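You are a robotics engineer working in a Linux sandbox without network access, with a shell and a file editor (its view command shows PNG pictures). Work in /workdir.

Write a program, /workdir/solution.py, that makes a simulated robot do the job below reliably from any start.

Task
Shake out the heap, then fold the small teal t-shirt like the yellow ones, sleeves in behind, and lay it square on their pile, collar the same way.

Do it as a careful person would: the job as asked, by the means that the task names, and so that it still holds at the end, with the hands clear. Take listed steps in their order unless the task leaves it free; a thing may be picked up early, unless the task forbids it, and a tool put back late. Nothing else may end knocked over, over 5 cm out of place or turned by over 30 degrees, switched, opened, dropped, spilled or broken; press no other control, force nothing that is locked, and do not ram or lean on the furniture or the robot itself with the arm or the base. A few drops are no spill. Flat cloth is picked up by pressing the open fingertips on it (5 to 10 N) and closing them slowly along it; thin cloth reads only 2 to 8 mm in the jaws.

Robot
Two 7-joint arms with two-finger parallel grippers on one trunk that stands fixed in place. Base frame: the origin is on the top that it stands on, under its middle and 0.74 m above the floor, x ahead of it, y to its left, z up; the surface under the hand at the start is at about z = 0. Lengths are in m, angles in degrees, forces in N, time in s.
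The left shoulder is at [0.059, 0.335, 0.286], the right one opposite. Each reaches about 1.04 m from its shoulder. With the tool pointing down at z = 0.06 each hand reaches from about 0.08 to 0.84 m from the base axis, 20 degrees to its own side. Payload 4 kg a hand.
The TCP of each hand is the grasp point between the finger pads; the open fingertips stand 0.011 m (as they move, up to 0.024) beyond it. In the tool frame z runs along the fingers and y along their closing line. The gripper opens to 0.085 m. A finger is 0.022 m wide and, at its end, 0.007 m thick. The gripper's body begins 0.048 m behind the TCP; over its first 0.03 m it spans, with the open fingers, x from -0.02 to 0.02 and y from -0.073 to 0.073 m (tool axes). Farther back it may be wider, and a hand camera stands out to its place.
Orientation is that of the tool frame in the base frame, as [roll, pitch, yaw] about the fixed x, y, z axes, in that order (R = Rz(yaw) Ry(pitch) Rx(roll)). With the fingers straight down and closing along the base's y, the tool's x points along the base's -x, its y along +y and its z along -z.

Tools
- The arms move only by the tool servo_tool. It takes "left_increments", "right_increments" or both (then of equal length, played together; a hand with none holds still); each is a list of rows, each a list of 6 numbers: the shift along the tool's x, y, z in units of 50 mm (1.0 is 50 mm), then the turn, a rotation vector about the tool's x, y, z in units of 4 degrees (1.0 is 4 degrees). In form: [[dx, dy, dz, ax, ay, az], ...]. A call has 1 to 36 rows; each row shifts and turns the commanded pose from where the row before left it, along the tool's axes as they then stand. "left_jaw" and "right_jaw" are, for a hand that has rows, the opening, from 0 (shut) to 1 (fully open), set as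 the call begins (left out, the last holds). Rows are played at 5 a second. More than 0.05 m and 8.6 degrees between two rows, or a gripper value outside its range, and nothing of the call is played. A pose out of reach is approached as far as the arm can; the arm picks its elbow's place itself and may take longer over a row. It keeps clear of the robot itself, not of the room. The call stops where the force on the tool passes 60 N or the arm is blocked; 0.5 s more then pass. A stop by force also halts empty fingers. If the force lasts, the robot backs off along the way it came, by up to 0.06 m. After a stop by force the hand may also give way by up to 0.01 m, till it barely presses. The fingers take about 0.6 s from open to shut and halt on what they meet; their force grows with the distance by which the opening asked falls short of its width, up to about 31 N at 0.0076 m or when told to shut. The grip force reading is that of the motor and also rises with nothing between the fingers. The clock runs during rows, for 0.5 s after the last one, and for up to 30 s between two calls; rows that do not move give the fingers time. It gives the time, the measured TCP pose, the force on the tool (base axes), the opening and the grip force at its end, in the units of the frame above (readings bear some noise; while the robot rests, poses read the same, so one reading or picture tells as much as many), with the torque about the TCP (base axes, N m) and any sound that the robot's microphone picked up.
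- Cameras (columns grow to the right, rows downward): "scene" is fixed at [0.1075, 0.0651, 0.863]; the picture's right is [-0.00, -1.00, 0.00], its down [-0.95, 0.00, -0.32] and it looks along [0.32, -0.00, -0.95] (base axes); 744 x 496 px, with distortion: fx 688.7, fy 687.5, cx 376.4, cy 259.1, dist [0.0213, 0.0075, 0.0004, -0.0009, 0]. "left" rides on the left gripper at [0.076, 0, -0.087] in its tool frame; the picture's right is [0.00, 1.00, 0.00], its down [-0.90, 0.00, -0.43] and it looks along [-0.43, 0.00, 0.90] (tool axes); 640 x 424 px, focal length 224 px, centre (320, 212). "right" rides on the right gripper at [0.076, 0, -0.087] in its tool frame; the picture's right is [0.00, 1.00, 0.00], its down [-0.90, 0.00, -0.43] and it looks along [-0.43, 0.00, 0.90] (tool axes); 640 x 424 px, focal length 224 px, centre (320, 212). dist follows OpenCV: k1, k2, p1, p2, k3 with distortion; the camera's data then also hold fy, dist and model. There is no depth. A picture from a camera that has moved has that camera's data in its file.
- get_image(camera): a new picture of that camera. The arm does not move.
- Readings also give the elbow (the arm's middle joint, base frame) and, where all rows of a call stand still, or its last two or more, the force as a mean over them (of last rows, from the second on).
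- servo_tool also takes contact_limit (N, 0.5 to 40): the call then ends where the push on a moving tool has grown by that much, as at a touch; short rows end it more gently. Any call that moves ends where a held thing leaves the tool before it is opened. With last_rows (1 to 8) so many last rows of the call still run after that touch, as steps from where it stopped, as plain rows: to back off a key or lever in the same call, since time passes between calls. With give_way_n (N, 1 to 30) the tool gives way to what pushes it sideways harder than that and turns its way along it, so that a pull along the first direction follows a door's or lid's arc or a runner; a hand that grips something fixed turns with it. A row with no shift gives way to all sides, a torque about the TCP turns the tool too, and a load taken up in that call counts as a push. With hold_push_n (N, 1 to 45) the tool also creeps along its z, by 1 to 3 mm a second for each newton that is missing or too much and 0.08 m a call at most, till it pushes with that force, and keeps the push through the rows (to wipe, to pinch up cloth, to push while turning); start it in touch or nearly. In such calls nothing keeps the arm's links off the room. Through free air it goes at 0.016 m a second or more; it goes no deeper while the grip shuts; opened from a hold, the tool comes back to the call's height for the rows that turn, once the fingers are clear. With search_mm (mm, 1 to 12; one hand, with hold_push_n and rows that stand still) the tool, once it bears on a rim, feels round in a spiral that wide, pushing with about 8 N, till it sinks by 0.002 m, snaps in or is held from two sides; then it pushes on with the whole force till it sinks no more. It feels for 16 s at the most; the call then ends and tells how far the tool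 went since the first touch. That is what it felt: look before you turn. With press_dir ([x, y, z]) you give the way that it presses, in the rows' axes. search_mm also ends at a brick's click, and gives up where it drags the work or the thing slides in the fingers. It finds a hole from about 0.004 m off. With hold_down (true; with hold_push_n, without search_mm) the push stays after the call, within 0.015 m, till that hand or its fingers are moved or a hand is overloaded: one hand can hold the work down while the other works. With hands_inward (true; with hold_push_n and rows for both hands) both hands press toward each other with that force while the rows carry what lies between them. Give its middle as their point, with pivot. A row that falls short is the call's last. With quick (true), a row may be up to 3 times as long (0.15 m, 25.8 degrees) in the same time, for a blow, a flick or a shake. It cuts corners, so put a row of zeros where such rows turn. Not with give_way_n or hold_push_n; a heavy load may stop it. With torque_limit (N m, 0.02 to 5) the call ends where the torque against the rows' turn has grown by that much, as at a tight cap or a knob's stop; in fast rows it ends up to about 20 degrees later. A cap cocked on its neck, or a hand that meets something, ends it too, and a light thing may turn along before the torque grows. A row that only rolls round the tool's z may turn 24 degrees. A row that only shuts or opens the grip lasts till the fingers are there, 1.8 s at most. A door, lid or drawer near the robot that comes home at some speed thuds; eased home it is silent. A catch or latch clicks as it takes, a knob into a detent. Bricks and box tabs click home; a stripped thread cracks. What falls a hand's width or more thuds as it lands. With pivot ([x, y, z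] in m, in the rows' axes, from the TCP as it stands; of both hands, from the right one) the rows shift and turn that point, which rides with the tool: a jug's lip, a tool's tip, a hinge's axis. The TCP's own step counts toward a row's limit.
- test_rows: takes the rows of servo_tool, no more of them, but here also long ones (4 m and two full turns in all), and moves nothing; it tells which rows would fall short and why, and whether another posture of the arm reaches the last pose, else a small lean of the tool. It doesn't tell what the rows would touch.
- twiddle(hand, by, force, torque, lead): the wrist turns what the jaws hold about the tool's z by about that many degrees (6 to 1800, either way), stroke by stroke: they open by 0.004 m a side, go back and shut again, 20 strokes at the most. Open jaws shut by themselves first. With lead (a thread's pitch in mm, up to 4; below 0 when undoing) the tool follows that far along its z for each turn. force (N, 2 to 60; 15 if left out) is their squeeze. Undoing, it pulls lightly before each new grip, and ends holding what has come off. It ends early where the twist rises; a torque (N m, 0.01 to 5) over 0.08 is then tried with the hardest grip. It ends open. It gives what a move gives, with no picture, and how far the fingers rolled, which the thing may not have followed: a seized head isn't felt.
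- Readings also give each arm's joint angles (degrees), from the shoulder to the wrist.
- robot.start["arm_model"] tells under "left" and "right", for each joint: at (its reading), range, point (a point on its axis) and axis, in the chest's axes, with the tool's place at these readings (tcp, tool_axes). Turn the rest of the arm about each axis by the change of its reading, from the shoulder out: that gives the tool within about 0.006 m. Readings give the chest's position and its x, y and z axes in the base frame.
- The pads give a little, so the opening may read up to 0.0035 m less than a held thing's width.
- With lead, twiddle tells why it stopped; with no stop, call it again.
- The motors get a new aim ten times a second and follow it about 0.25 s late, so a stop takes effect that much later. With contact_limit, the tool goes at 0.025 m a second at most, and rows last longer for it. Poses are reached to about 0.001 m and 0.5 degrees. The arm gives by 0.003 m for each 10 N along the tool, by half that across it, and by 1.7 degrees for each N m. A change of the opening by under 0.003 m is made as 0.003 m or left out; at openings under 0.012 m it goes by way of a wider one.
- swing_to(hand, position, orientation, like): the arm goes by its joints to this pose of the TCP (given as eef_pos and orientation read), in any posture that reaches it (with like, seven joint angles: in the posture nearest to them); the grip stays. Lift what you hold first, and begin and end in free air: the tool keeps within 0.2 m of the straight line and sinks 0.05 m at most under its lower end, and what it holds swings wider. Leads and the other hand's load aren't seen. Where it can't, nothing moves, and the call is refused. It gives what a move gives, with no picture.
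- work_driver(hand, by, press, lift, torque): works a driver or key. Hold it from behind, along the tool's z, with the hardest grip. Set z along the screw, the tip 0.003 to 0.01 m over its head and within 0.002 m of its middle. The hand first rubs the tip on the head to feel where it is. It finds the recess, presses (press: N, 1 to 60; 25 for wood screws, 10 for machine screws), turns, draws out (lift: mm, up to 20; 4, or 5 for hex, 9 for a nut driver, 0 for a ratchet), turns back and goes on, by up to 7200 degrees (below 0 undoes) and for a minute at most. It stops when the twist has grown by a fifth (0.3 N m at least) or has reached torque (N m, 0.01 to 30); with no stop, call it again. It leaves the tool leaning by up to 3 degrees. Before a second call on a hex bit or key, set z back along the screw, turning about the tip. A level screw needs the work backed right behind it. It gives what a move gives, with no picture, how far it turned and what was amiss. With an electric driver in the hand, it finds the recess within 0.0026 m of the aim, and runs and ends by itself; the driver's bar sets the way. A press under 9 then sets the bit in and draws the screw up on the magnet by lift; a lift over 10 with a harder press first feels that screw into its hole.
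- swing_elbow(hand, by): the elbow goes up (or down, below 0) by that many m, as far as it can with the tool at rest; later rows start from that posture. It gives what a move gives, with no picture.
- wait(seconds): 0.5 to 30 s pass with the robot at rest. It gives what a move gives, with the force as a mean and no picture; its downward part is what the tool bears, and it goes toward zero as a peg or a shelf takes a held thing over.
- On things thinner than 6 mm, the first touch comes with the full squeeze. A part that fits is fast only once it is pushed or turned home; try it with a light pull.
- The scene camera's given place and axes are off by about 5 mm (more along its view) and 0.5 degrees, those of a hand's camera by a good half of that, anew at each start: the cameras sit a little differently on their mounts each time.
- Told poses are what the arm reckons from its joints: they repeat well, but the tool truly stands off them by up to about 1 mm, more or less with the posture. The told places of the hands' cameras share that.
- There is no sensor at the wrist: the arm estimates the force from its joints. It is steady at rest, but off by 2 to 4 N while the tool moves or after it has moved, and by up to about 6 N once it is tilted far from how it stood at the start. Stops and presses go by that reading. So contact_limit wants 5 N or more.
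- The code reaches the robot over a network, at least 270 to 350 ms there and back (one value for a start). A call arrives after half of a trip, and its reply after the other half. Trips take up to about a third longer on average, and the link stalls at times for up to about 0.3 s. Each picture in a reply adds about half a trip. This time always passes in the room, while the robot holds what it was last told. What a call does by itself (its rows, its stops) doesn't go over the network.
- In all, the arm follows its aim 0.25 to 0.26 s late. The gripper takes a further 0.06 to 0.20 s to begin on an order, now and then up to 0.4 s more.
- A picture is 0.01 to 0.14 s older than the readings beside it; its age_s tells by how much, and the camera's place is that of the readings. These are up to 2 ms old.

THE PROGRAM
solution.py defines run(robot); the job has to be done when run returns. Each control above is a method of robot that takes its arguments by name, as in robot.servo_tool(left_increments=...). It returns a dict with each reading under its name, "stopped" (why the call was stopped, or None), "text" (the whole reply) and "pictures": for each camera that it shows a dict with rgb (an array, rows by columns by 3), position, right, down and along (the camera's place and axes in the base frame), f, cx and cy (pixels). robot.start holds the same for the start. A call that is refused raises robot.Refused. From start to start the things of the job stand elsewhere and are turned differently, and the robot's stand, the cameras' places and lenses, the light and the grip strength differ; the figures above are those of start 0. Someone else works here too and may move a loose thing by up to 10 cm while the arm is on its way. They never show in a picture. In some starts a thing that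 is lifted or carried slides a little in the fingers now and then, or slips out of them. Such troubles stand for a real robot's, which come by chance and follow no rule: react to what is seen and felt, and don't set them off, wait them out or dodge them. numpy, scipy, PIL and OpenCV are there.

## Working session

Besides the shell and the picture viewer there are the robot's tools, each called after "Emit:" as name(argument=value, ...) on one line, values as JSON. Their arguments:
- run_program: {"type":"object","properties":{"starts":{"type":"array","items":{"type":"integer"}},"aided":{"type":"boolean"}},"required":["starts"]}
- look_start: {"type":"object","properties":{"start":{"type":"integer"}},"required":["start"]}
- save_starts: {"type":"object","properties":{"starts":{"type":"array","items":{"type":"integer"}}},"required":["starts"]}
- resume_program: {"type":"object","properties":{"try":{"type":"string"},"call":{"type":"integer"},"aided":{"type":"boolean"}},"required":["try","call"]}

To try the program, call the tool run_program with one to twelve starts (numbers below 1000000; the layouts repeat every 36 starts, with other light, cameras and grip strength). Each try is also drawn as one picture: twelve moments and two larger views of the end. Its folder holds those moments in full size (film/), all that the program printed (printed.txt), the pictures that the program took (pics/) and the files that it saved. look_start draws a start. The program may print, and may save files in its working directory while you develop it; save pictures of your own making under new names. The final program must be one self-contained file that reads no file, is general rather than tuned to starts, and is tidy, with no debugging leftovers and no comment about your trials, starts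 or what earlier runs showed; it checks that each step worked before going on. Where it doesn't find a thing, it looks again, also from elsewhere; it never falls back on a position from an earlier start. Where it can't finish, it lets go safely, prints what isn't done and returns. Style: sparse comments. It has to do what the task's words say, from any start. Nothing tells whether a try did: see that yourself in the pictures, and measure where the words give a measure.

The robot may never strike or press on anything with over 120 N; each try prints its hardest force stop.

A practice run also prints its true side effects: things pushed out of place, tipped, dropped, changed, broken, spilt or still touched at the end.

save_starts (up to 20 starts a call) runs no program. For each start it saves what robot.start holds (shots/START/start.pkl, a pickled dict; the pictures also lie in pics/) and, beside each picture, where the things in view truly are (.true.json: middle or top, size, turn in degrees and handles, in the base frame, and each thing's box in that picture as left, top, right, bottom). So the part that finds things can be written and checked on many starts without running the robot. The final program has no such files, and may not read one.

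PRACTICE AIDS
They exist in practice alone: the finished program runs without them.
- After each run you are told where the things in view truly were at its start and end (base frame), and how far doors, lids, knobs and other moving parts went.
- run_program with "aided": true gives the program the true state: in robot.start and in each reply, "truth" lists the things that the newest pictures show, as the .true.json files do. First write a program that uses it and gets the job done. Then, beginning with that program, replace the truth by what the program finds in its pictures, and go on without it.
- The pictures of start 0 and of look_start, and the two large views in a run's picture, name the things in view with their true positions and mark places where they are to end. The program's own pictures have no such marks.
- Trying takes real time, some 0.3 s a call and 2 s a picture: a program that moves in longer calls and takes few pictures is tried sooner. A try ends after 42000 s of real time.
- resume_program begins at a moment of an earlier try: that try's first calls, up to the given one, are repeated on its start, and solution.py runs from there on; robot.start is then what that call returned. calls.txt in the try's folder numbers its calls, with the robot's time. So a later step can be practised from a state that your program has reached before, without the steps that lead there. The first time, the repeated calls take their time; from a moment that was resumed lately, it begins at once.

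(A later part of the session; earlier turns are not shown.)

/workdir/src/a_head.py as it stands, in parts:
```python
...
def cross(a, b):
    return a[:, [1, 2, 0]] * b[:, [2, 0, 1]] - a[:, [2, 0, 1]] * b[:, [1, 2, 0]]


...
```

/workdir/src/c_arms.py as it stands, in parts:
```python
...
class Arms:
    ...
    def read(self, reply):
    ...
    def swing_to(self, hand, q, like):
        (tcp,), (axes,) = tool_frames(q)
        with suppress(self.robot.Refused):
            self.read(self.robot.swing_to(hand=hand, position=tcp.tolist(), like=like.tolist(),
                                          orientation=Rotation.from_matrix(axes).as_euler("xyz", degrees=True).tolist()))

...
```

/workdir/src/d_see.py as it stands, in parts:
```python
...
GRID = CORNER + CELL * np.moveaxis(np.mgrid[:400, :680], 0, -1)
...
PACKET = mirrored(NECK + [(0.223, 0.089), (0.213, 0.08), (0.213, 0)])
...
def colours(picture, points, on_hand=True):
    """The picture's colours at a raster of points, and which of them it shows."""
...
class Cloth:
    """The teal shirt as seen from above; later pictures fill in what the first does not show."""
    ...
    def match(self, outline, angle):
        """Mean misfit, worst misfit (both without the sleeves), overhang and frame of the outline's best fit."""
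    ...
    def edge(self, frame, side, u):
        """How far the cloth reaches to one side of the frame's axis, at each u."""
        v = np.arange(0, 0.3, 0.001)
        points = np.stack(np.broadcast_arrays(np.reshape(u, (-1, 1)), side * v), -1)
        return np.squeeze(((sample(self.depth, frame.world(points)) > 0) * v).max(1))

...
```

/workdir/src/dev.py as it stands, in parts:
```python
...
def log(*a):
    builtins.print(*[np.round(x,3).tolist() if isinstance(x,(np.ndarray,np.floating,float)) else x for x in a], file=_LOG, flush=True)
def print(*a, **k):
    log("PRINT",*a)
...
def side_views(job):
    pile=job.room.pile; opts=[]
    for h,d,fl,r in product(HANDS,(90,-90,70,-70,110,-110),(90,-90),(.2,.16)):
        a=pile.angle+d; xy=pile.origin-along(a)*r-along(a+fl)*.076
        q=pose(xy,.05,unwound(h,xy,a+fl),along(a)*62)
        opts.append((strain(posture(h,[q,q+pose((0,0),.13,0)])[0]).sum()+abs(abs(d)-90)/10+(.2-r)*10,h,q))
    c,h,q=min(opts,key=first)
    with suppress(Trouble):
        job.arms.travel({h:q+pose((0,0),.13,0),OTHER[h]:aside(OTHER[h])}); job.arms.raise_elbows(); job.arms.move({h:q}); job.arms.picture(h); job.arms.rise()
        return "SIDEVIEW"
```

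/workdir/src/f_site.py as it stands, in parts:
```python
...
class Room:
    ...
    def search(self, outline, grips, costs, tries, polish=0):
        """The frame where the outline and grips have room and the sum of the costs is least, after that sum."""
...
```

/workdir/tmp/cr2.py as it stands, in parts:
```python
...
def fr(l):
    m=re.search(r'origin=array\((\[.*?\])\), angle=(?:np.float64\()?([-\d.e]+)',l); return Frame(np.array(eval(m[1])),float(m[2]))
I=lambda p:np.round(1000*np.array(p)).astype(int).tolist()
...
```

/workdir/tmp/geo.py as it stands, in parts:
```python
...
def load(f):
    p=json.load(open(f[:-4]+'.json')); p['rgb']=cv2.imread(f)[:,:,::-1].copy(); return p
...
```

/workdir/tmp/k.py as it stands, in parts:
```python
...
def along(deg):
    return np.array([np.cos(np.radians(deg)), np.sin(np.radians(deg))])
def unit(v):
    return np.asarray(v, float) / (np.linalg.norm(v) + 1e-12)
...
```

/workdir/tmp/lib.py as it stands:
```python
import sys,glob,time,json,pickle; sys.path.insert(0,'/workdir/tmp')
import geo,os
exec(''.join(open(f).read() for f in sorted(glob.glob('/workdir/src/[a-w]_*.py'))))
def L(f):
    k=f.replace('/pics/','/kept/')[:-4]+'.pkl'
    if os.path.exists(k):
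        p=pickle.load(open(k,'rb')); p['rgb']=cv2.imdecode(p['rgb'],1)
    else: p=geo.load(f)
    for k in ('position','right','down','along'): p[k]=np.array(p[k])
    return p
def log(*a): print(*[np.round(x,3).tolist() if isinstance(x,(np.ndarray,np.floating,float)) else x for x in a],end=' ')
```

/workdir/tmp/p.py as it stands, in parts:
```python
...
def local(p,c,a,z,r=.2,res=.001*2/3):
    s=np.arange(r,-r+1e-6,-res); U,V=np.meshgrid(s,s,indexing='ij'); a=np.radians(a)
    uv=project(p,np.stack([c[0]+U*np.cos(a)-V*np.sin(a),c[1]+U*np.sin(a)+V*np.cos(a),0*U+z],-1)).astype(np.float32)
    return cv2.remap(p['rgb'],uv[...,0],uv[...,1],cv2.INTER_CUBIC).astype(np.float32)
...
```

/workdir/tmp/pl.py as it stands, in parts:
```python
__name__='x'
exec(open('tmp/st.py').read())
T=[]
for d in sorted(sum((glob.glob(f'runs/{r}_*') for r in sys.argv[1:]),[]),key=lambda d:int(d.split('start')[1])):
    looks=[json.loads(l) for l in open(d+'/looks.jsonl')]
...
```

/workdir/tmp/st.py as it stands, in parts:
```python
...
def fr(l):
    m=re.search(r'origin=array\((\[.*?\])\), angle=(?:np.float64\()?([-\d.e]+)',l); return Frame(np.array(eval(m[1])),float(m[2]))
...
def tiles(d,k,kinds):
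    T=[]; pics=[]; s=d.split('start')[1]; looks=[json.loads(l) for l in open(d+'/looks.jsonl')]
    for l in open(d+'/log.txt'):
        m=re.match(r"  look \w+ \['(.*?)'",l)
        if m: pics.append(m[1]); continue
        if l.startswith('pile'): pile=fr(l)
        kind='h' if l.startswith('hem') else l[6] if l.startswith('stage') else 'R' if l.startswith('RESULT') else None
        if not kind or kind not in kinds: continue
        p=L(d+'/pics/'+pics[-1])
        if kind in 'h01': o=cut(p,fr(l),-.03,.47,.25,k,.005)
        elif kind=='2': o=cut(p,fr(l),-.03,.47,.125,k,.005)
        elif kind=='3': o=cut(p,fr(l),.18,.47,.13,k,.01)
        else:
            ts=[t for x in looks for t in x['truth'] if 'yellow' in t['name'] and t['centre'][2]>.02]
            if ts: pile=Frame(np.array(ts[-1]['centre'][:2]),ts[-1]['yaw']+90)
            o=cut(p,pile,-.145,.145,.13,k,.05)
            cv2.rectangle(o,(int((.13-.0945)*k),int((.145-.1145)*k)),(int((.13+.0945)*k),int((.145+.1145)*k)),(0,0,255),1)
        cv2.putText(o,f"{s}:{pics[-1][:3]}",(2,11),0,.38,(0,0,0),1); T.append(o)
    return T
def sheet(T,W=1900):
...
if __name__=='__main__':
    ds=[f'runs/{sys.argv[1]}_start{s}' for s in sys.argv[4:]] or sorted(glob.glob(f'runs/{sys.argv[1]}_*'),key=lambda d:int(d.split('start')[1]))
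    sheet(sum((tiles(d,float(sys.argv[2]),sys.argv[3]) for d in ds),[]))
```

View /workdir/tmp/a.jpg

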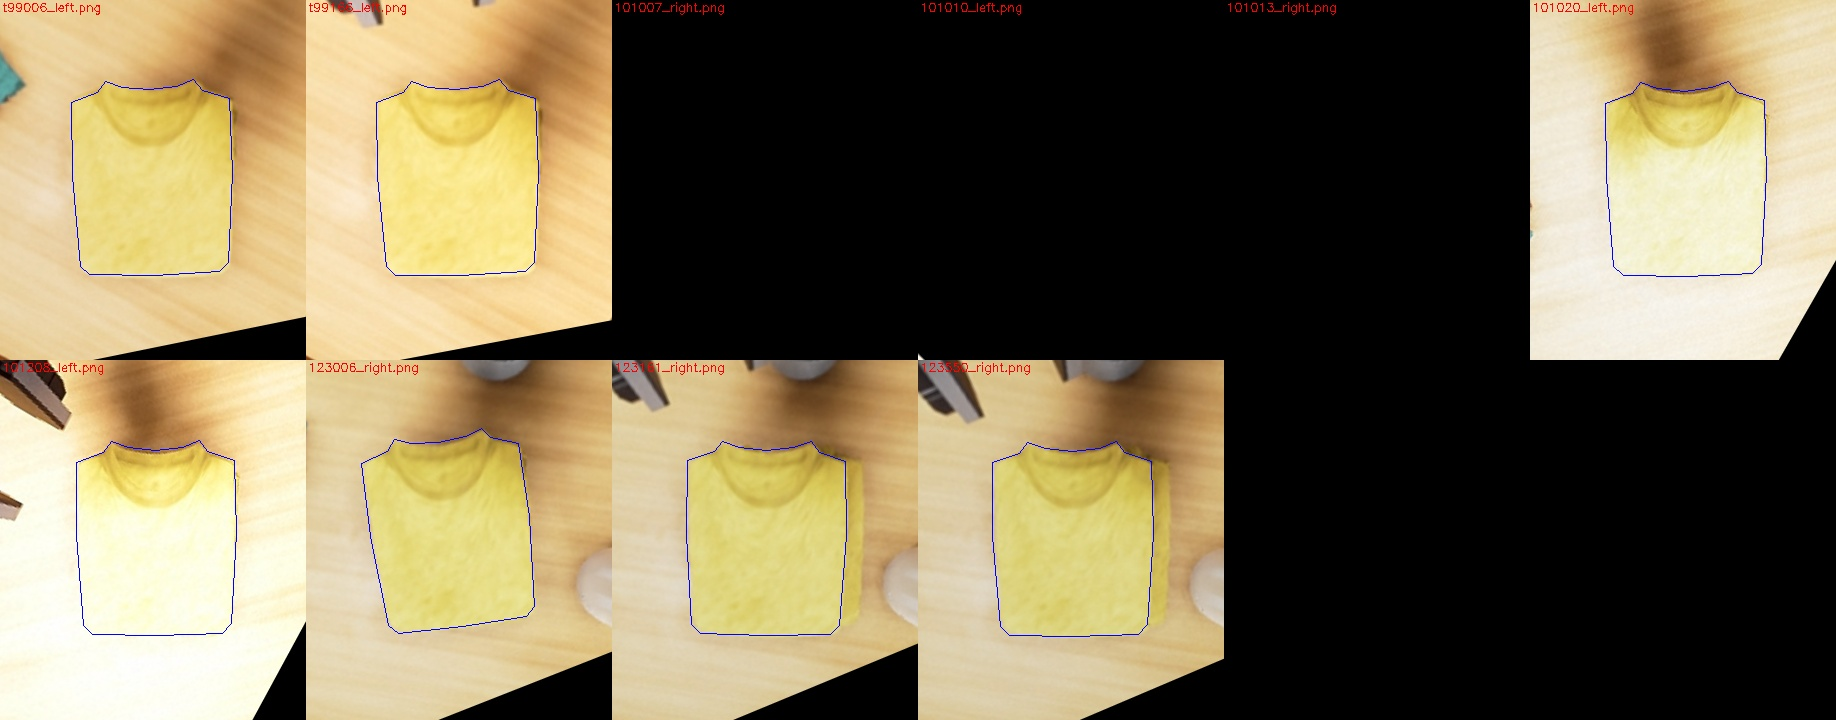

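```bash
cd /workdir && python - <<'E'
import json
for d in ['021_start123','020_start89','020_start93','019_start81']:
  last={}
  for l in open(f'runs/{d}/looks.jsonl'):
    x=json.loads(l)
    for t in x['truth']:
        if 'yellow' in t['name']:
            k=t['centre'][2]>.02; v=(t['centre'],t['yaw'])
            if last.get(k,(0,))[0]!=v: print(d,x['file'],x['t'],v,'prev',last.get(k,(0,0))[1])
            last[k]=(v,x['t'])
E
awk '/^fold/{n++} n>=1&&n<=3' runs/021_start123/log.txt | sed 's/np.float64//g;s/Frame(origin=array//g;s/ g[0-9.]*//g;s/real [0-9]*//' | grep -v 'crease\|still'| awk '/look/{print $1,$2,$3;next}{print}' | cut -c1-190 | head -75
```

```text
021_start123 ['006_right.png'] 9.7 ([0.183, 0.158, 0.031], 150.0) prev 0
021_start123 ['006_right.png'] 9.7 ([0.179, 0.159, 0.01], 148.0) prev 0
021_start123 ['103_left.png'] 178.9 ([0.179, 0.173, 0.031], 143.0) prev 165.8
021_start123 ['103_left.png'] 178.9 ([0.155, 0.177, 0.01], 144.0) prev 165.8
021_start123 ['186_right.png'] 304.1 ([0.179, 0.174, 0.031], 143.0) prev 284.4
021_start123 ['327_left.png'] 528.2 ([0.178, 0.174, 0.031], 144.0) prev 462.5
020_start89 ['006_left.png'] 9.8 ([0.541, 0.316, 0.031], 49.0) prev 0
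020_start89 ['006_left.png'] 9.8 ([0.545, 0.321, 0.01], 46.0) prev 0
020_start89 ['194_left.png'] 314.8 ([0.542, 0.316, 0.031], 49.0) prev 297.3
020_start93 ['006_right.png'] 9.4 ([0.24, -0.104, 0.031], -87.0) prev 0
020_start93 ['006_right.png'] 9.4 ([0.241, -0.111, 0.01], -89.0) prev 0
020_start93 ['204_right.png'] 351.5 ([0.24, -0.104, 0.031], -86.0) prev 335.7
019_start81 ['007_left.png'] 9.8 ([0.497, 0.219, 0.031], 52.0) prev 0
019_start81 ['007_left.png'] 9.8 ([0.499, 0.223, 0.01], 49.0) prev 0
019_start81 ['157_left.png'] 268.6 ([0.497, 0.218, 0.031], 52.0) prev 253.1
fold 2.626 ('right', 'left') [0.146, -0.029]
  servo 8 jaw 0.03 t 160.9   l:[0.267,0.089,0.129][-91,0,0] F[1.8,-0.5,0.7] w0.0304 r:[0.265,-0.231,0.131][89,0,-15] F[1.2,0.0,-0.4] w0.03
  elbow right [9.3, 13.2, -36.5, 129.8, 22.9, 52.9, 27.0] [41.0, 10.0, 0.8, 130.7, 14.4, 50.0, 38.4] 0.005
  servo 2   t 165.8   l:[0.269,0.091,0.061][-91,0,0] F[0.5,-2.1,0.5] w0.0304 r:[0.263,-0.231,0.06][89,0,-15] F[1.2,-0.3,-0.7] w0.03
look left ['096_left.png']
look right ['097_right.png']
  servo 3   t 168.2   l:[0.269,0.089,0.002][-91,0,0] F[2.3,-2.0,1.9] w0.0304 r:[0.263,-0.232,0.002][89,0,-15] F[2.3,0.5,0.9] w0.03
  servo 2   t 169.5   l:[0.269,0.09,0.001][-91,0,0] F[0.2,-0.8,6.1] w0.0304 r:[0.263,-0.232,0.0][89,0,-15] F[2.1,2.3,5.8] w0.03
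  servo 1 jaw 0 t 175.3   l:[0.269,0.089,0.002][-91,0,0] F[1.1,-0.3,6.9] w0.0027 r:[0.264,-0.233,0.001][89,0,-15] F[2.4,0.9,6.1] w0.0044
  servo 10   t 178.9   l:[0.458,0.036,0.026][-114,-18,8] F[1.4,-1.5,0.8] w0.0027 r:[0.331,-0.252,0.025][67,-24,-6] F[0.7,0.4,-0.1] w0.0044
look left ['103_left.png']
look right ['104_right.png']
  servo 3   t 181.4   l:[0.492,0.026,0.026][-114,-18,8] F[-0.6,-1.9,-0.5] w0.0027 r:[0.349,-0.257,0.025][66,-24,-6] F[-1.7,0.6,0.3] w0.0044
look left ['106_left.png']
look right ['107_right.png']
  servo 2   t 183.6   l:[0.514,0.019,0.026][-114,-18,8] F[0.6,-1.0,1.1] w0.0027 r:[0.357,-0.259,0.025][66,-25,-6] F[-1.9,0.6,0.0] w0.0044
look left ['109_left.png']
look right ['110_right.png']
  servo 1   t 185.9   l:[0.519,0.017,0.027][-114,-18,8] F[1.0,-1.2,0.0] w0.0027 r:[0.36,-0.26,0.025][67,-24,-6] F[-1.1,0.7,0.1] w0.0044
  servo 1   t 186.9   l:[0.519,0.018,0.015][-114,-18,8] F[1.0,-1.4,1.0] w0.0027 r:[0.36,-0.26,0.014][67,-24,-6] F[0.7,0.4,2.5] w0.0044
  servo 1 jaw 0.018 t 188.3   l:[0.519,0.018,0.015][-114,-18,8] F[0.7,-1.2,1.0] w0.0176 r:[0.359,-0.261,0.014][66,-24,-6] F[0.6,0.2,2.6] w0.0184
  servo 5 jaw 0.03 t 190.2   l:[0.548,0.009,0.055][-114,-18,8] F[-0.3,-1.2,-0.2] w0.0296 r:[0.388,-0.269,0.054][66,-24,-6] F[1.0,0.2,-2.0] w0.0304
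  servo 2   t 192.2   l:[0.547,0.009,0.129][-114,-18,8] F[1.3,-1.1,-0.2] w0.0296 r:[0.389,-0.269,0.13][66,-24,-6] F[-0.2,0.3,-0.5] w0.0304
  servo 8   t 195.6   l:[0.408,0.49,0.361][25,0,0] F[-0.1,-1.2,0.7] w0.0296 r:[0.371,-0.129,0.491][33,10,7] F[-0.7,-1.3,0.7] w0.0304
look right ['118_right.png']
stage 1 Match(mean=(0.0042638786661149345), worst=(0.013292638993551834), overhang=(0.0056361192915088945), frame=([ 0.38660001, -0.28930868]), angle=(74.03948776640708))) [0.076, 0.089, 0.0
side -1 ((0.013000000000000279), (0.13599999999999998)) ((0.35), (0.179)) [0.09, 0.089, 0.091]
fold 0.898 ('right', 'left') [0.348, 0.036]
  servo 8 jaw 0.03 t 199.5   l:[0.656,-0.0,0.133][67,-4,-9] F[1.7,-0.8,0.6] w0.0296 r:[0.522,-0.312,0.131][67,0,0] F[0.6,0.0,0.7] w0.0304
  servo 2   t 201.5   l:[0.653,-0.003,0.058][67,-4,-9] F[1.1,-0.9,1.5] w0.0296 r:[0.52,-0.315,0.06][67,0,0] F[-0.1,-1.3,1.0] w0.0304
look left ['122_left.png']
look right ['123_right.png']
  servo 3   t 204.0   l:[0.656,-0.002,0.003][67,-4,-9] F[1.7,0.0,2.9] w0.0296 r:[0.521,-0.314,0.002][67,0,0] F[0.9,-0.3,0.9] w0.0304
  servo 2   t 205.2   l:[0.656,-0.002,0.002][67,-4,-9] F[1.2,-1.0,6.2] w0.03 r:[0.521,-0.314,0.001][67,0,0] F[0.2,-0.2,6.5] w0.0304
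  servo 1 jaw 0 t 211.1   l:[0.656,-0.004,0.003][66,-4,-9] F[-0.1,0.2,7.3] w0.004 r:[0.522,-0.314,0.001][67,0,0] F[0.1,0.9,7.1] w0.0036
  servo 8   t 213.7   l:[0.55,0.029,0.024][76,5,-11] F[1.4,1.1,1.3] w0.0036 r:[0.468,-0.299,0.025][76,8,-2] F[1.6,-0.2,0.8] w0.0036
look left ['129_left.png']
look right ['130_right.png']
  servo 3   t 216.2   l:[0.514,0.038,0.024][76,5,-12] F[1.4,-0.9,1.1] w0.0036 r:[0.46,-0.297,0.025][76,8,-2] F[1.9,-0.1,-0.1] w0.0036
look left ['132_left.png']
look right ['133_right.png']
  servo 2   t 218.4   l:[0.498,0.043,0.024][76,5,-12] F[1.9,-0.3,-0.3] w0.0036 r:[0.459,-0.297,0.024][76,8,-2] F[1.7,-0.2,0.4] w0.0036
look left ['135_left.png']
look right ['136_right.png']
  servo 1   t 220.5   l:[0.505,0.041,0.024][76,5,-11] F[-1.4,-0.3,1.2] w0.0036 r:[0.464,-0.298,0.024][76,8,-2] F[-1.4,0.5,0.5] w0.0036
  servo 1   t 221.7   l:[0.506,0.041,0.019][76,5,-12] F[-0.4,-1.0,3.3] w0.0036 r:[0.464,-0.298,0.019][76,8,-2] F[-1.1,0.1,2.0] w0.0036
  servo 1 jaw 0.018 t 222.9   l:[0.506,0.041,0.019][76,5,-12] F[-0.3,-0.8,3.2] w0.0176 r:[0.464,-0.298,0.019][76,8,-2] F[-1.2,0.1,2.1] w0.0176
  servo 5 jaw 0.03 t 224.7   l:[0.477,0.049,0.059][76,5,-12] F[0.5,-0.9,-0.1] w0.0296 r:[0.434,-0.29,0.06][76,8,-2] F[2.3,-1.2,-1.2] w0.0296
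  servo 2   t 226.0   l:[0.476,0.05,0.13][76,5,-12] F[0.5,-1.1,0.9] w0.0296 r:[0.435,-0.29,0.13][76,8,-2] F[1.0,0.9,-0.3] w0.0296
  servo 8   t 229.4   l:[0.408,0.491,0.358][25,0,0] F[1.7,-0.6,1.4] w0.0296 r:[0.364,-0.134,0.491][33,10,7] F[0.5,-0.6,-0.8] w0.0296
look right ['144_right.png']
stage 2 Match(mean=(0.0021127573162880355), worst=(0.007739628594101521), overhang=(0.0036702178390906164), frame=([ 0.39997117, -0.29634811]), angle=(75.93302322001911))) [0.08, 0.093, 0.09
fold 10.219 ('left', 'right') [0.204, 0.33]
  servo 14 jaw 0.04 t 233.6   l:[0.339,-0.27,0.133][-14,29,-7] F[-0.7,1.2,0.1] w0.0396 r:[0.47,-0.303,0.13][-14,-29,7] F[0.5,0.9,1.3] w0.0408
  servo 2   t 235.6   l:[0.336,-0.269,0.061][-14,29,-7] F[-1.1,-0.4,1.8] w0.0396 r:[0.47,-0.302,0.06][-14,-29,7] F[0.1,0.2,0.7] w0.0408
look left ['148_left.png']
look right ['149_right.png']
  servo 3   t 238.1   l:[0.336,-0.27,0.003][-14,29,-7] F[0.6,0.5,2.3] w0.04 r:[0.469,-0.302,0.002][-14,-29,7] F[0.9,-1.0,3.8] w0.0408
  servo 2   t 239.3   l:[0.338,-0.27,0.001][-14,29,-7] F[-0.7,0.8,5.7] w0.04 r:[0.469,-0.302,0.001][-14,-29,7] F[1.5,-1.4,5.0] w0.0408
  servo 1 jaw 0 t 241.9   l:[0.341,-0.27,0.003][-14,29,-7] F[-0.5,2.3,7.3] w0.0044 r:[0.47,-0.3,0.002][-14,-29,7] F[1.4,0.5,7.4] w0.0044
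  servo 15   t 245.9   l:[0.424,0.084,0.017][-14,5,-21] F[1.5,-0.9,4.1] w0.004 r:[0.555,0.05,0.016][-14,-19,8] F[-0.9,-1.7,2.4] w0.0044
  servo 1 jaw 0.018 t 247.2   l:[0.425,0.084,0.017][-14,5,-21] F[1.0,-0.8,3.1] w0.018 r:[0.556,0.05,0.015][-14,-19,9] F[-0.6,-1.7,1.8] w0.018
  servo 5 jaw 0.03 t 249.0   l:[0.432,0.113,0.057][-14,5,-21] F[0.1,-1.6,-0.7] w0.03 r:[0.563,0.079,0.055][-14,-19,9] F[0.1,0.1,0.3] w0.03
  servo 2   t 250.4   l:[0.431,0.114,0.13][-14,5,-21] F[0.0,-0.7,-0.5] w0.03 r:[0.562,0.078,0.13][-14,-19,9] F[0.8,0.0,1.2] w0.03
  servo 8   t 253.8   l:[0.428,0.056,0.327][-37,7,-6] F[1.2,-0.2,0.3] w0.03 r:[0.408,-0.49,0.359][-25,0,0] F[-0.4,-0.2,0.2] w0.03
look left ['159_left.png']
stage 3 Match(mean=(0.00499308878135538), worst=(0.01286888550611951), overhang=(0.008523862003159612), frame=([ 0.40126491, -0.30117575]), angle=(75.80718365676353))) [0.0, 0.094, 0.096, 0.
  servo 8   t 257.6   l:[0.406,0.491,0.362][25,0,0] F[1.2,-1.4,1.2] w0.03 r:[0.163,0.093,0.295][77,2,8] F[1.0,-0.9,0.3] w0.03
look right ['161_right.png']
pile 1.026 0.25 ([0.17361937, 0.17029526]), angle=(233.56031077206254))
stack 17.93 ('left', 'right') [0.071, 0.014, 0.218]
  servo 16 jaw 0.058 t 263.4   l:[0.389,-0.063,0.13][-14,2,10] F[1.8,-1.5,0.4] w0.058 r:[0.525,-0.099,0.132][-14,-26,17] F[-1.1,0.7,-0.6] w0.058
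  elbow left [37.8, 44.5, -31.9, 76.8, 29.2, 74.1, -60.3] [53.8, 40.4, -1.4, 77.4, 8.8, 69.4, -44.8] 0.01
  servo 2   t 268.9   l:[0.389,-0.063,0.061][-14,3,10] F[0.3,-1.5,1.9] w0.058 r:[0.525,-0.095,0.06][-14,-27,17] F[-0.8,-1.2,0.4] w0.058
look left ['167_left.png']
```

```bash
cd /workdir && cat > tmp/pe.py <<'E'
__name__='x'
exec(open('tmp/st.py').read())
def ps(l):
    o={}
    for h in 'lr':
        m=re.search(h+r':(\[.*?\])(\[.*?\]) F(\[.*?\]) w([\d.]+)',l); o[h]=(np.array(eval(m[1])),np.array(eval(m[2])),eval(m[3]),float(m[4]))
    return o
for d in sorted(sum((glob.glob(f'runs/{r}_*') for r in sys.argv[1:]),[]),key=lambda d:int(d.split('start')[1])):
    st=False
    for l in open(d+'/log.txt'):
        if l.startswith('pile'): P=fr(l)
        if l.startswith('stage 3'): F=fr(l)
        if l.startswith('stack'): st=True; g=eval(l[l.index('['):])
        if st and 'jaw 0 ' in l: a=ps(l)
        if st and 'servo 1 jaw 0.024' in l: b=ps(prev)
        if l.startswith('  servo'): prev=l
        if l.startswith('RESULT') and st:
            st=False; v=[eval(x) for x in re.findall(r'\[.*?\]',l)]
            f=lambda x:' '.join('%4d'%round(y) for y in np.ravel(x))
            order=sorted('lr',key=lambda h:-P.local(b[h][0][:2])[1])
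            print('%3s'%d.split('start')[1],'size',f(g[2]*1e3),'scoop',f([a[h][1][1:]@along(F.angle) for h in order]),'slant',f([abs(a[h][1][1:]@along(F.angle+90)) for h in order]),'end tilt',f([b[h][1][1:]@along(P.angle) for h in order]),'uv',f([P.local(b[h][0][:2])*1e3 for h in order]),'w',f([b[h][3]*1e4 for h in order]),'Fz',f([b[h][2][2] for h in order]),'| u',f([v[0][0]*1e3,v[1][0]*1e3]),'v',f([v[0][1]*1e3,v[1][1]*1e3]),'fit',f(np.array(v[3])*1e3),l.split()[-1][:4])
E
python tmp/pe.py 021 020
cat > tmp/sv.py <<'E'
__name__='x'
exec(open('tmp/st.py').read())
T=[]
for d in sorted(glob.glob(f'runs/{sys.argv[1]}_*'),key=lambda d:int(d.split('start')[1])):
    for l in open(d+'/log.txt'):
        m=re.match(r"  look \w+ \['(.*?)'",l)
        if m: pic=m[1]
        if l.startswith('pile'): P=fr(l)
        if l.startswith('SIDEVIEW'):
            p=L(d+'/pics/'+pic); c=np.append(P.origin,.04); a=unit(c-p['position']); r=unit(np.cross(a,[0,0,1])); dn=np.cross(a,r)
            y,x=np.mgrid[-130:130,-235:235]/1500
            im=colours(p,c+x[...,None]*r+y[...,None]*dn)[0].astype(np.uint8)[:,:,::-1].copy(); cv2.putText(im,d.split('start')[1],(2,12),0,.45,(0,0,255),1); T.append(im)
sheet(T)
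E
python tmp/sv.py 021
```

```text
Traceback (most recent call last):
  File "/workdir/tmp/pe.py", line 13, in <module>
    if l.startswith('stack'): st=True; g=eval(l[l.index('['):])
                                                ~~~~~~~^^^^^
ValueError: substring not found
```

View /workdir/tmp/a.jpg

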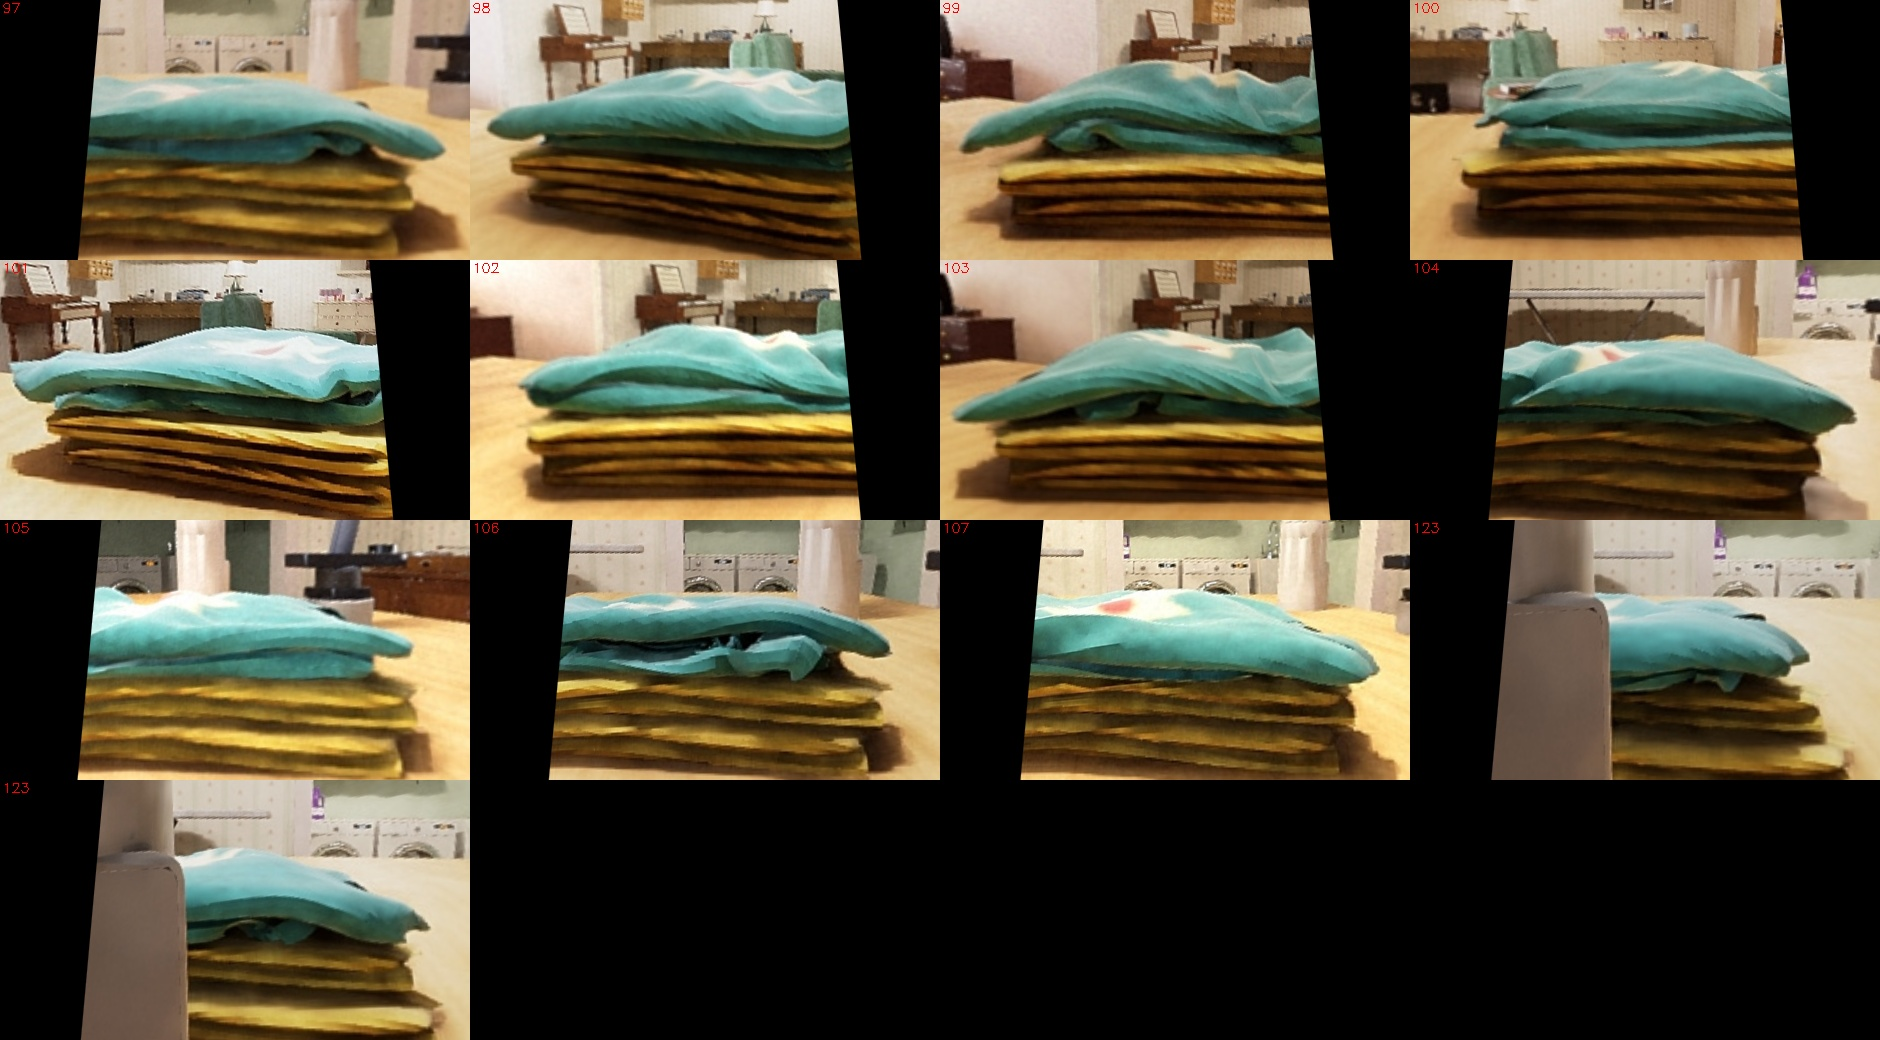

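```bash
cd /workdir && python tmp/pe.py 021; python tmp/cr2.py 021 | cut -c1-220
```

```text
 97 size  214 scoop   18   18 slant   20   20 end tilt   20   20 uv  -89   64  -87  -65 w   68   71 Fz   -2    0 | u -121  110 v  -89   94 fit   -3    2 2.19
 98 size  216 scoop   18   18 slant   10   20 end tilt   20    8 uv  -89   63  -82  -63 w   73   76 Fz    2    1 | u -123  106 v  -95   95 fit   -7    4 -1.2
 99 size  217 scoop   10   10 slant   31    1 end tilt  -28    8 uv  -65   63  -84  -63 w   73   67 Fz    2    2 | u -113  113 v  -96   90 fit    4   -4 -3.3
100 size  216 scoop   11    9 slant   30    1 end tilt   21   19 uv  -87   67  -90  -65 w   67   71 Fz    0    1 | u -127   95 v -100   85 fit  -14   -9 1.46
101 size  216 scoop    9   11 slant   30   19 end tilt    8    8 uv  -82   59  -83  -61 w   57   61 Fz    3    0 | u -111  121 v  -86   93 fit    9    1 4.57
102 size  207 scoop   10   10 slant   30    1 end tilt   -4   20 uv  -70   67  -85  -67 w   76   76 Fz    2   -1 | u -116   99 v -102   79 fit   -4  -10 -2.5
103 size  220 scoop   11   10 slant   30   10 end tilt  -17    8 uv  -73   62  -85  -62 w   76   76 Fz    1    0 | u -115  114 v  -96   85 fit    4   -4 -2.5
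104 size  215 scoop   26   18 slant    0   30 end tilt    8    8 uv  -82   64  -81  -65 w   64   73 Fz    4    3 | u -110  108 v  -99   88 fit    2   -4 -1.3
105 size  209 scoop   10   10 slant    0   30 end tilt   20   20 uv  -86   62  -84  -61 w   72   67 Fz    1    2 | u -127   94 v  -90   86 fit  -14   -4 1.18
106 size  211 scoop   26   19 slant   10   31 end tilt   20   21 uv  -86   58  -87  -58 w   65   72 Fz    3    1 | u -118  103 v  -97   91 fit   -3    0 0.53
107 size  214 scoop   11   10 slant   20   10 end tilt   20   20 uv  -88   67  -88  -66 w   79   76 Fz    2    2 | u -126  103 v -104   88 fit  -11   -8 -4.3
123 size  218 scoop   10   10 slant   30    0 end tilt   20   31 uv  -90   70  -97  -71 w   76   76 Fz    1    1 | u -136   86 v -111   93 fit  -20  -16 -3.4
123 size  223 scoop   10   10 slant   30    1 end tilt   20   32 uv  -93   63  -98  -64 w   72   76 Fz    1    1 | u -129   96 v -100   83 fit  -15  -10 -1.7
00  1 hem [11,2] slv@315 [8,3] edge_in_old [84,89,91,91] n0 1 moved 6 n1 5 
00 -1 hem [14,4] slv@368 [15,4] edge_in_old [98,97,98,100] n0 -5 moved 16 n1 0 W [165, 172, 175, 176]
01  1 hem [-,-,-] slv@318 [19,7,-1] edge_in_old [91,93,96,93] n0 -6 moved 4 n1 -6 
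01 -1 hem [2,0] slv@319 [30,2] edge_in_old [91,87,88,82] n0 6 moved 16 n1 -15 W [158, 163, 165, 158]
02  1 hem [15,4,0] slv@286 [12,6,0] edge_in_old [79,96,96,95] n0 -2 moved 3 n1 -4 
02 -1 hem [8,0] slv@307 [8,4] edge_in_old [102,94,92,91] n0 4 moved 5 n1 -8 W [161, 176, 176, 176]
03  1 hem [5,0,-1] slv@361 [13,6,-2] edge_in_old [89,92,92,95] n0 -4 moved 5 n1 -1 
03 -1 hem [6,1,-1] slv@369 [15,5,-3] edge_in_old [91,91,93,95] n0 1 moved 15 n1 -7 W [160, 168, 170, 175]
04  1 hem [16,4,-3] slv@351 [22,8,1] edge_in_old [89,87,87,85] n0 -2 moved 5 n1 8 
04 -1 hem [4,2,-1] slv@349 [12,5,0] edge_in_old [86,91,91,93] n0 -8 moved 9 n1 2 W [157, 172, 172, 175]
05  1 hem [13,4,0] slv@346 [18,9,-2] edge_in_old [80,92,92,92] n0 -1 moved 4 n1 1 
05 -1 hem [15,4,-3] slv@353 [22,7,0] edge_in_old [93,92,89,88] n0 -1 moved 13 n1 -9 W [149, 167, 165, 165]
06  1 hem [13,2] slv@363 [14,4] edge_in_old [93,99,102,99] n0 3 moved 4 n1 -4 
06 -1 hem [23,4,-1] slv@348 [21,9,0] edge_in_old [86,88,87,86] n0 4 moved 18 n1 -6 W [165, 167, 164, 159]
07  1 hem [13,1,0] slv@295 [23,12,-2] edge_in_old [83,85,83,79] n0 8 moved 0 n1 19 
07 -1 hem [11,4,-1] slv@360 [12,12,3] edge_in_old [98,96,94,97] n0 -19 moved 7 n1 16 W [168, 179, 178, 182]
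23  1 hem [13,3,1] slv@305 [23,10,2] edge_in_old [79,92,94,94] n0 -2 moved 5 n1 -1 
23 -1 hem [6,0,-2] slv@365 [25,7,-3] edge_in_old [100,97,95,93] n0 1 moved 3 n1 -3 W [166, 183, 185, 182]
23  1 hem [21,5,-2] slv@357 [14,6,0] edge_in_old [86,94,94,93] n0 -9 moved 7 n1 -5 
23 -1 hem [4,0,0] slv@361 [14,6,-2] edge_in_old [92,95,94,90] n0 5 moved 13 n1 -10 W [160, 173, 173, 167]
97  1 hem [26,2] slv@362 [12,4] edge_in_old [86,90,92,92] n0 3 moved 7 n1 8 
97 -1 hem [8,2,-5] slv@349 [22,9,-3] edge_in_old [95,91,88,89] n0 -8 moved 8 n1 -1 W [167, 170, 171, 172]
98  1 hem [14,3,-2] slv@349 [20,9,-3] edge_in_old [91,96,93,92] n0 -9 moved 1 n1 -7 
98 -1 hem [15,6,-2] slv@358 [15,7,0] edge_in_old [86,97,94,92] n0 7 moved 9 n1 -9 W [150, 177, 175, 175]
99  1 hem [15,4,0] slv@299 [15,8,2] edge_in_old [89,91,92,92] n0 -6 moved 0 n1 -6 
99 -1 hem [9,5,-1] slv@370 [13,6,-2] edge_in_old [89,88,88,88] n0 6 moved 13 n1 -9 W [156, 166, 167, 167]
```

```bash
cd /workdir && tail -2 runs/021_start101/looks.jsonl | head -1 | python -c "
import json,sys
for t in json.load(sys.stdin)['truth']: print(t)"
cat > tmp/wd.py <<'E'
__name__='x'
exec(open('tmp/st.py').read())
for d in sorted(glob.glob(f'runs/{sys.argv[1]}_*'),key=lambda d:int(d.split('start')[1])):
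    for l in open(d+'/log.txt'):
        m=re.match(r"  look \w+ \['(.*?)'",l)
        if m: pic=m[1]
        if l.startswith('pile'): P=fr(l)
        if l.startswith('stage 3') or l.startswith('RESULT'):
            R=l[0]=='R'; c=Cloth([L(d+'/pics/'+pic)],np.ones(GRID.shape[:2],bool),.055 if R else .012); f=c.match(PACKET,(P if R else fr(l)).angle).frame
            u=np.array([.24,.28,.32,.36,.39]); r=f.local(c.rim)
            print('' if R else d.split('start')[1],np.round(1e3*(c.edge(f,1,u)+c.edge(f,-1,u))).astype(int),np.round(1e3*np.ptp(r,axis=0)).astype(int),end='\n' if R else ' ->')
E
python tmp/wd.py 021
```

```text
{'name': 'small teal t-shirt', 'centre': [0.304, 0.576, 0.056], 'corners': [[0.165, 0.538, 0.062], [0.384, 0.487, 0.07], [0.413, 0.629, 0.059], [0.217, 0.681, 0.047]], 'top_z': 0.076, 'own_corners': [[0.208, 0.555, 0.051], [0.24, 0.649, 0.05], [0.261, 0.632, 0.064], [0.268, 0.531, 0.056]], 'lies_open': 0.26, 'neck': [0.182, 0.589, 0.043]}
{'name': 'folded yellow t-shirt', 'centre': [0.305, 0.579, 0.031], 'size': [0.189, 0.229, 0.021], 'yaw': 75.0, 'tilt': 0, 'foot_top_z': [0.021, 0.042]}
{'name': 'folded yellow t-shirt', 'centre': [0.309, 0.587, 0.01], 'size': [0.189, 0.229, 0.021], 'yaw': 72.0, 'tilt': 0, 'foot_top_z': [-0.002, 0.022]}
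97 [178 175 178 176 175] [213 178] -> [171 173 175 183 178] [227 182]
98 [172 173 176 175 173] [216 176] -> [172 165 175 184 186] [227 188]
99 [171 167 165 168 169] [215 172] -> [166 160 165 172 170] [223 176]
100 [174 178 179 179 177] [217 180] -> [171 169 176 181 184] [220 183]
101 [166 168 168 169 168] [214 172] -> [161 164 169 179 177] [233 178]
102 [184 175 173 173 174] [205 183] -> [169 166 175 182 177] [212 180]
103 [168 168 168 170 174] [217 177] -> [163 166 172 178 179] [228 179]
104 [175 174 175 178 180] [213 180] -> [168 172 177 185 182] [216 184]
105 [169 163 165 166 160] [211 170] -> [167 164 169 170 175] [217 176]
106 [162 162 167 165 166] [210 169] -> [162 162 175 185 170] [219 185]
107 [178 177 181 182 181] [212 182] -> [171 167 181 190 184] [226 190]
123 [187 185 190 187 176] [221 191] -> [184 187 194 201 198] [215 207]
123 [174 171 169 169 169] [222 175] -> [170 165 169 172 166] [225 177]
```

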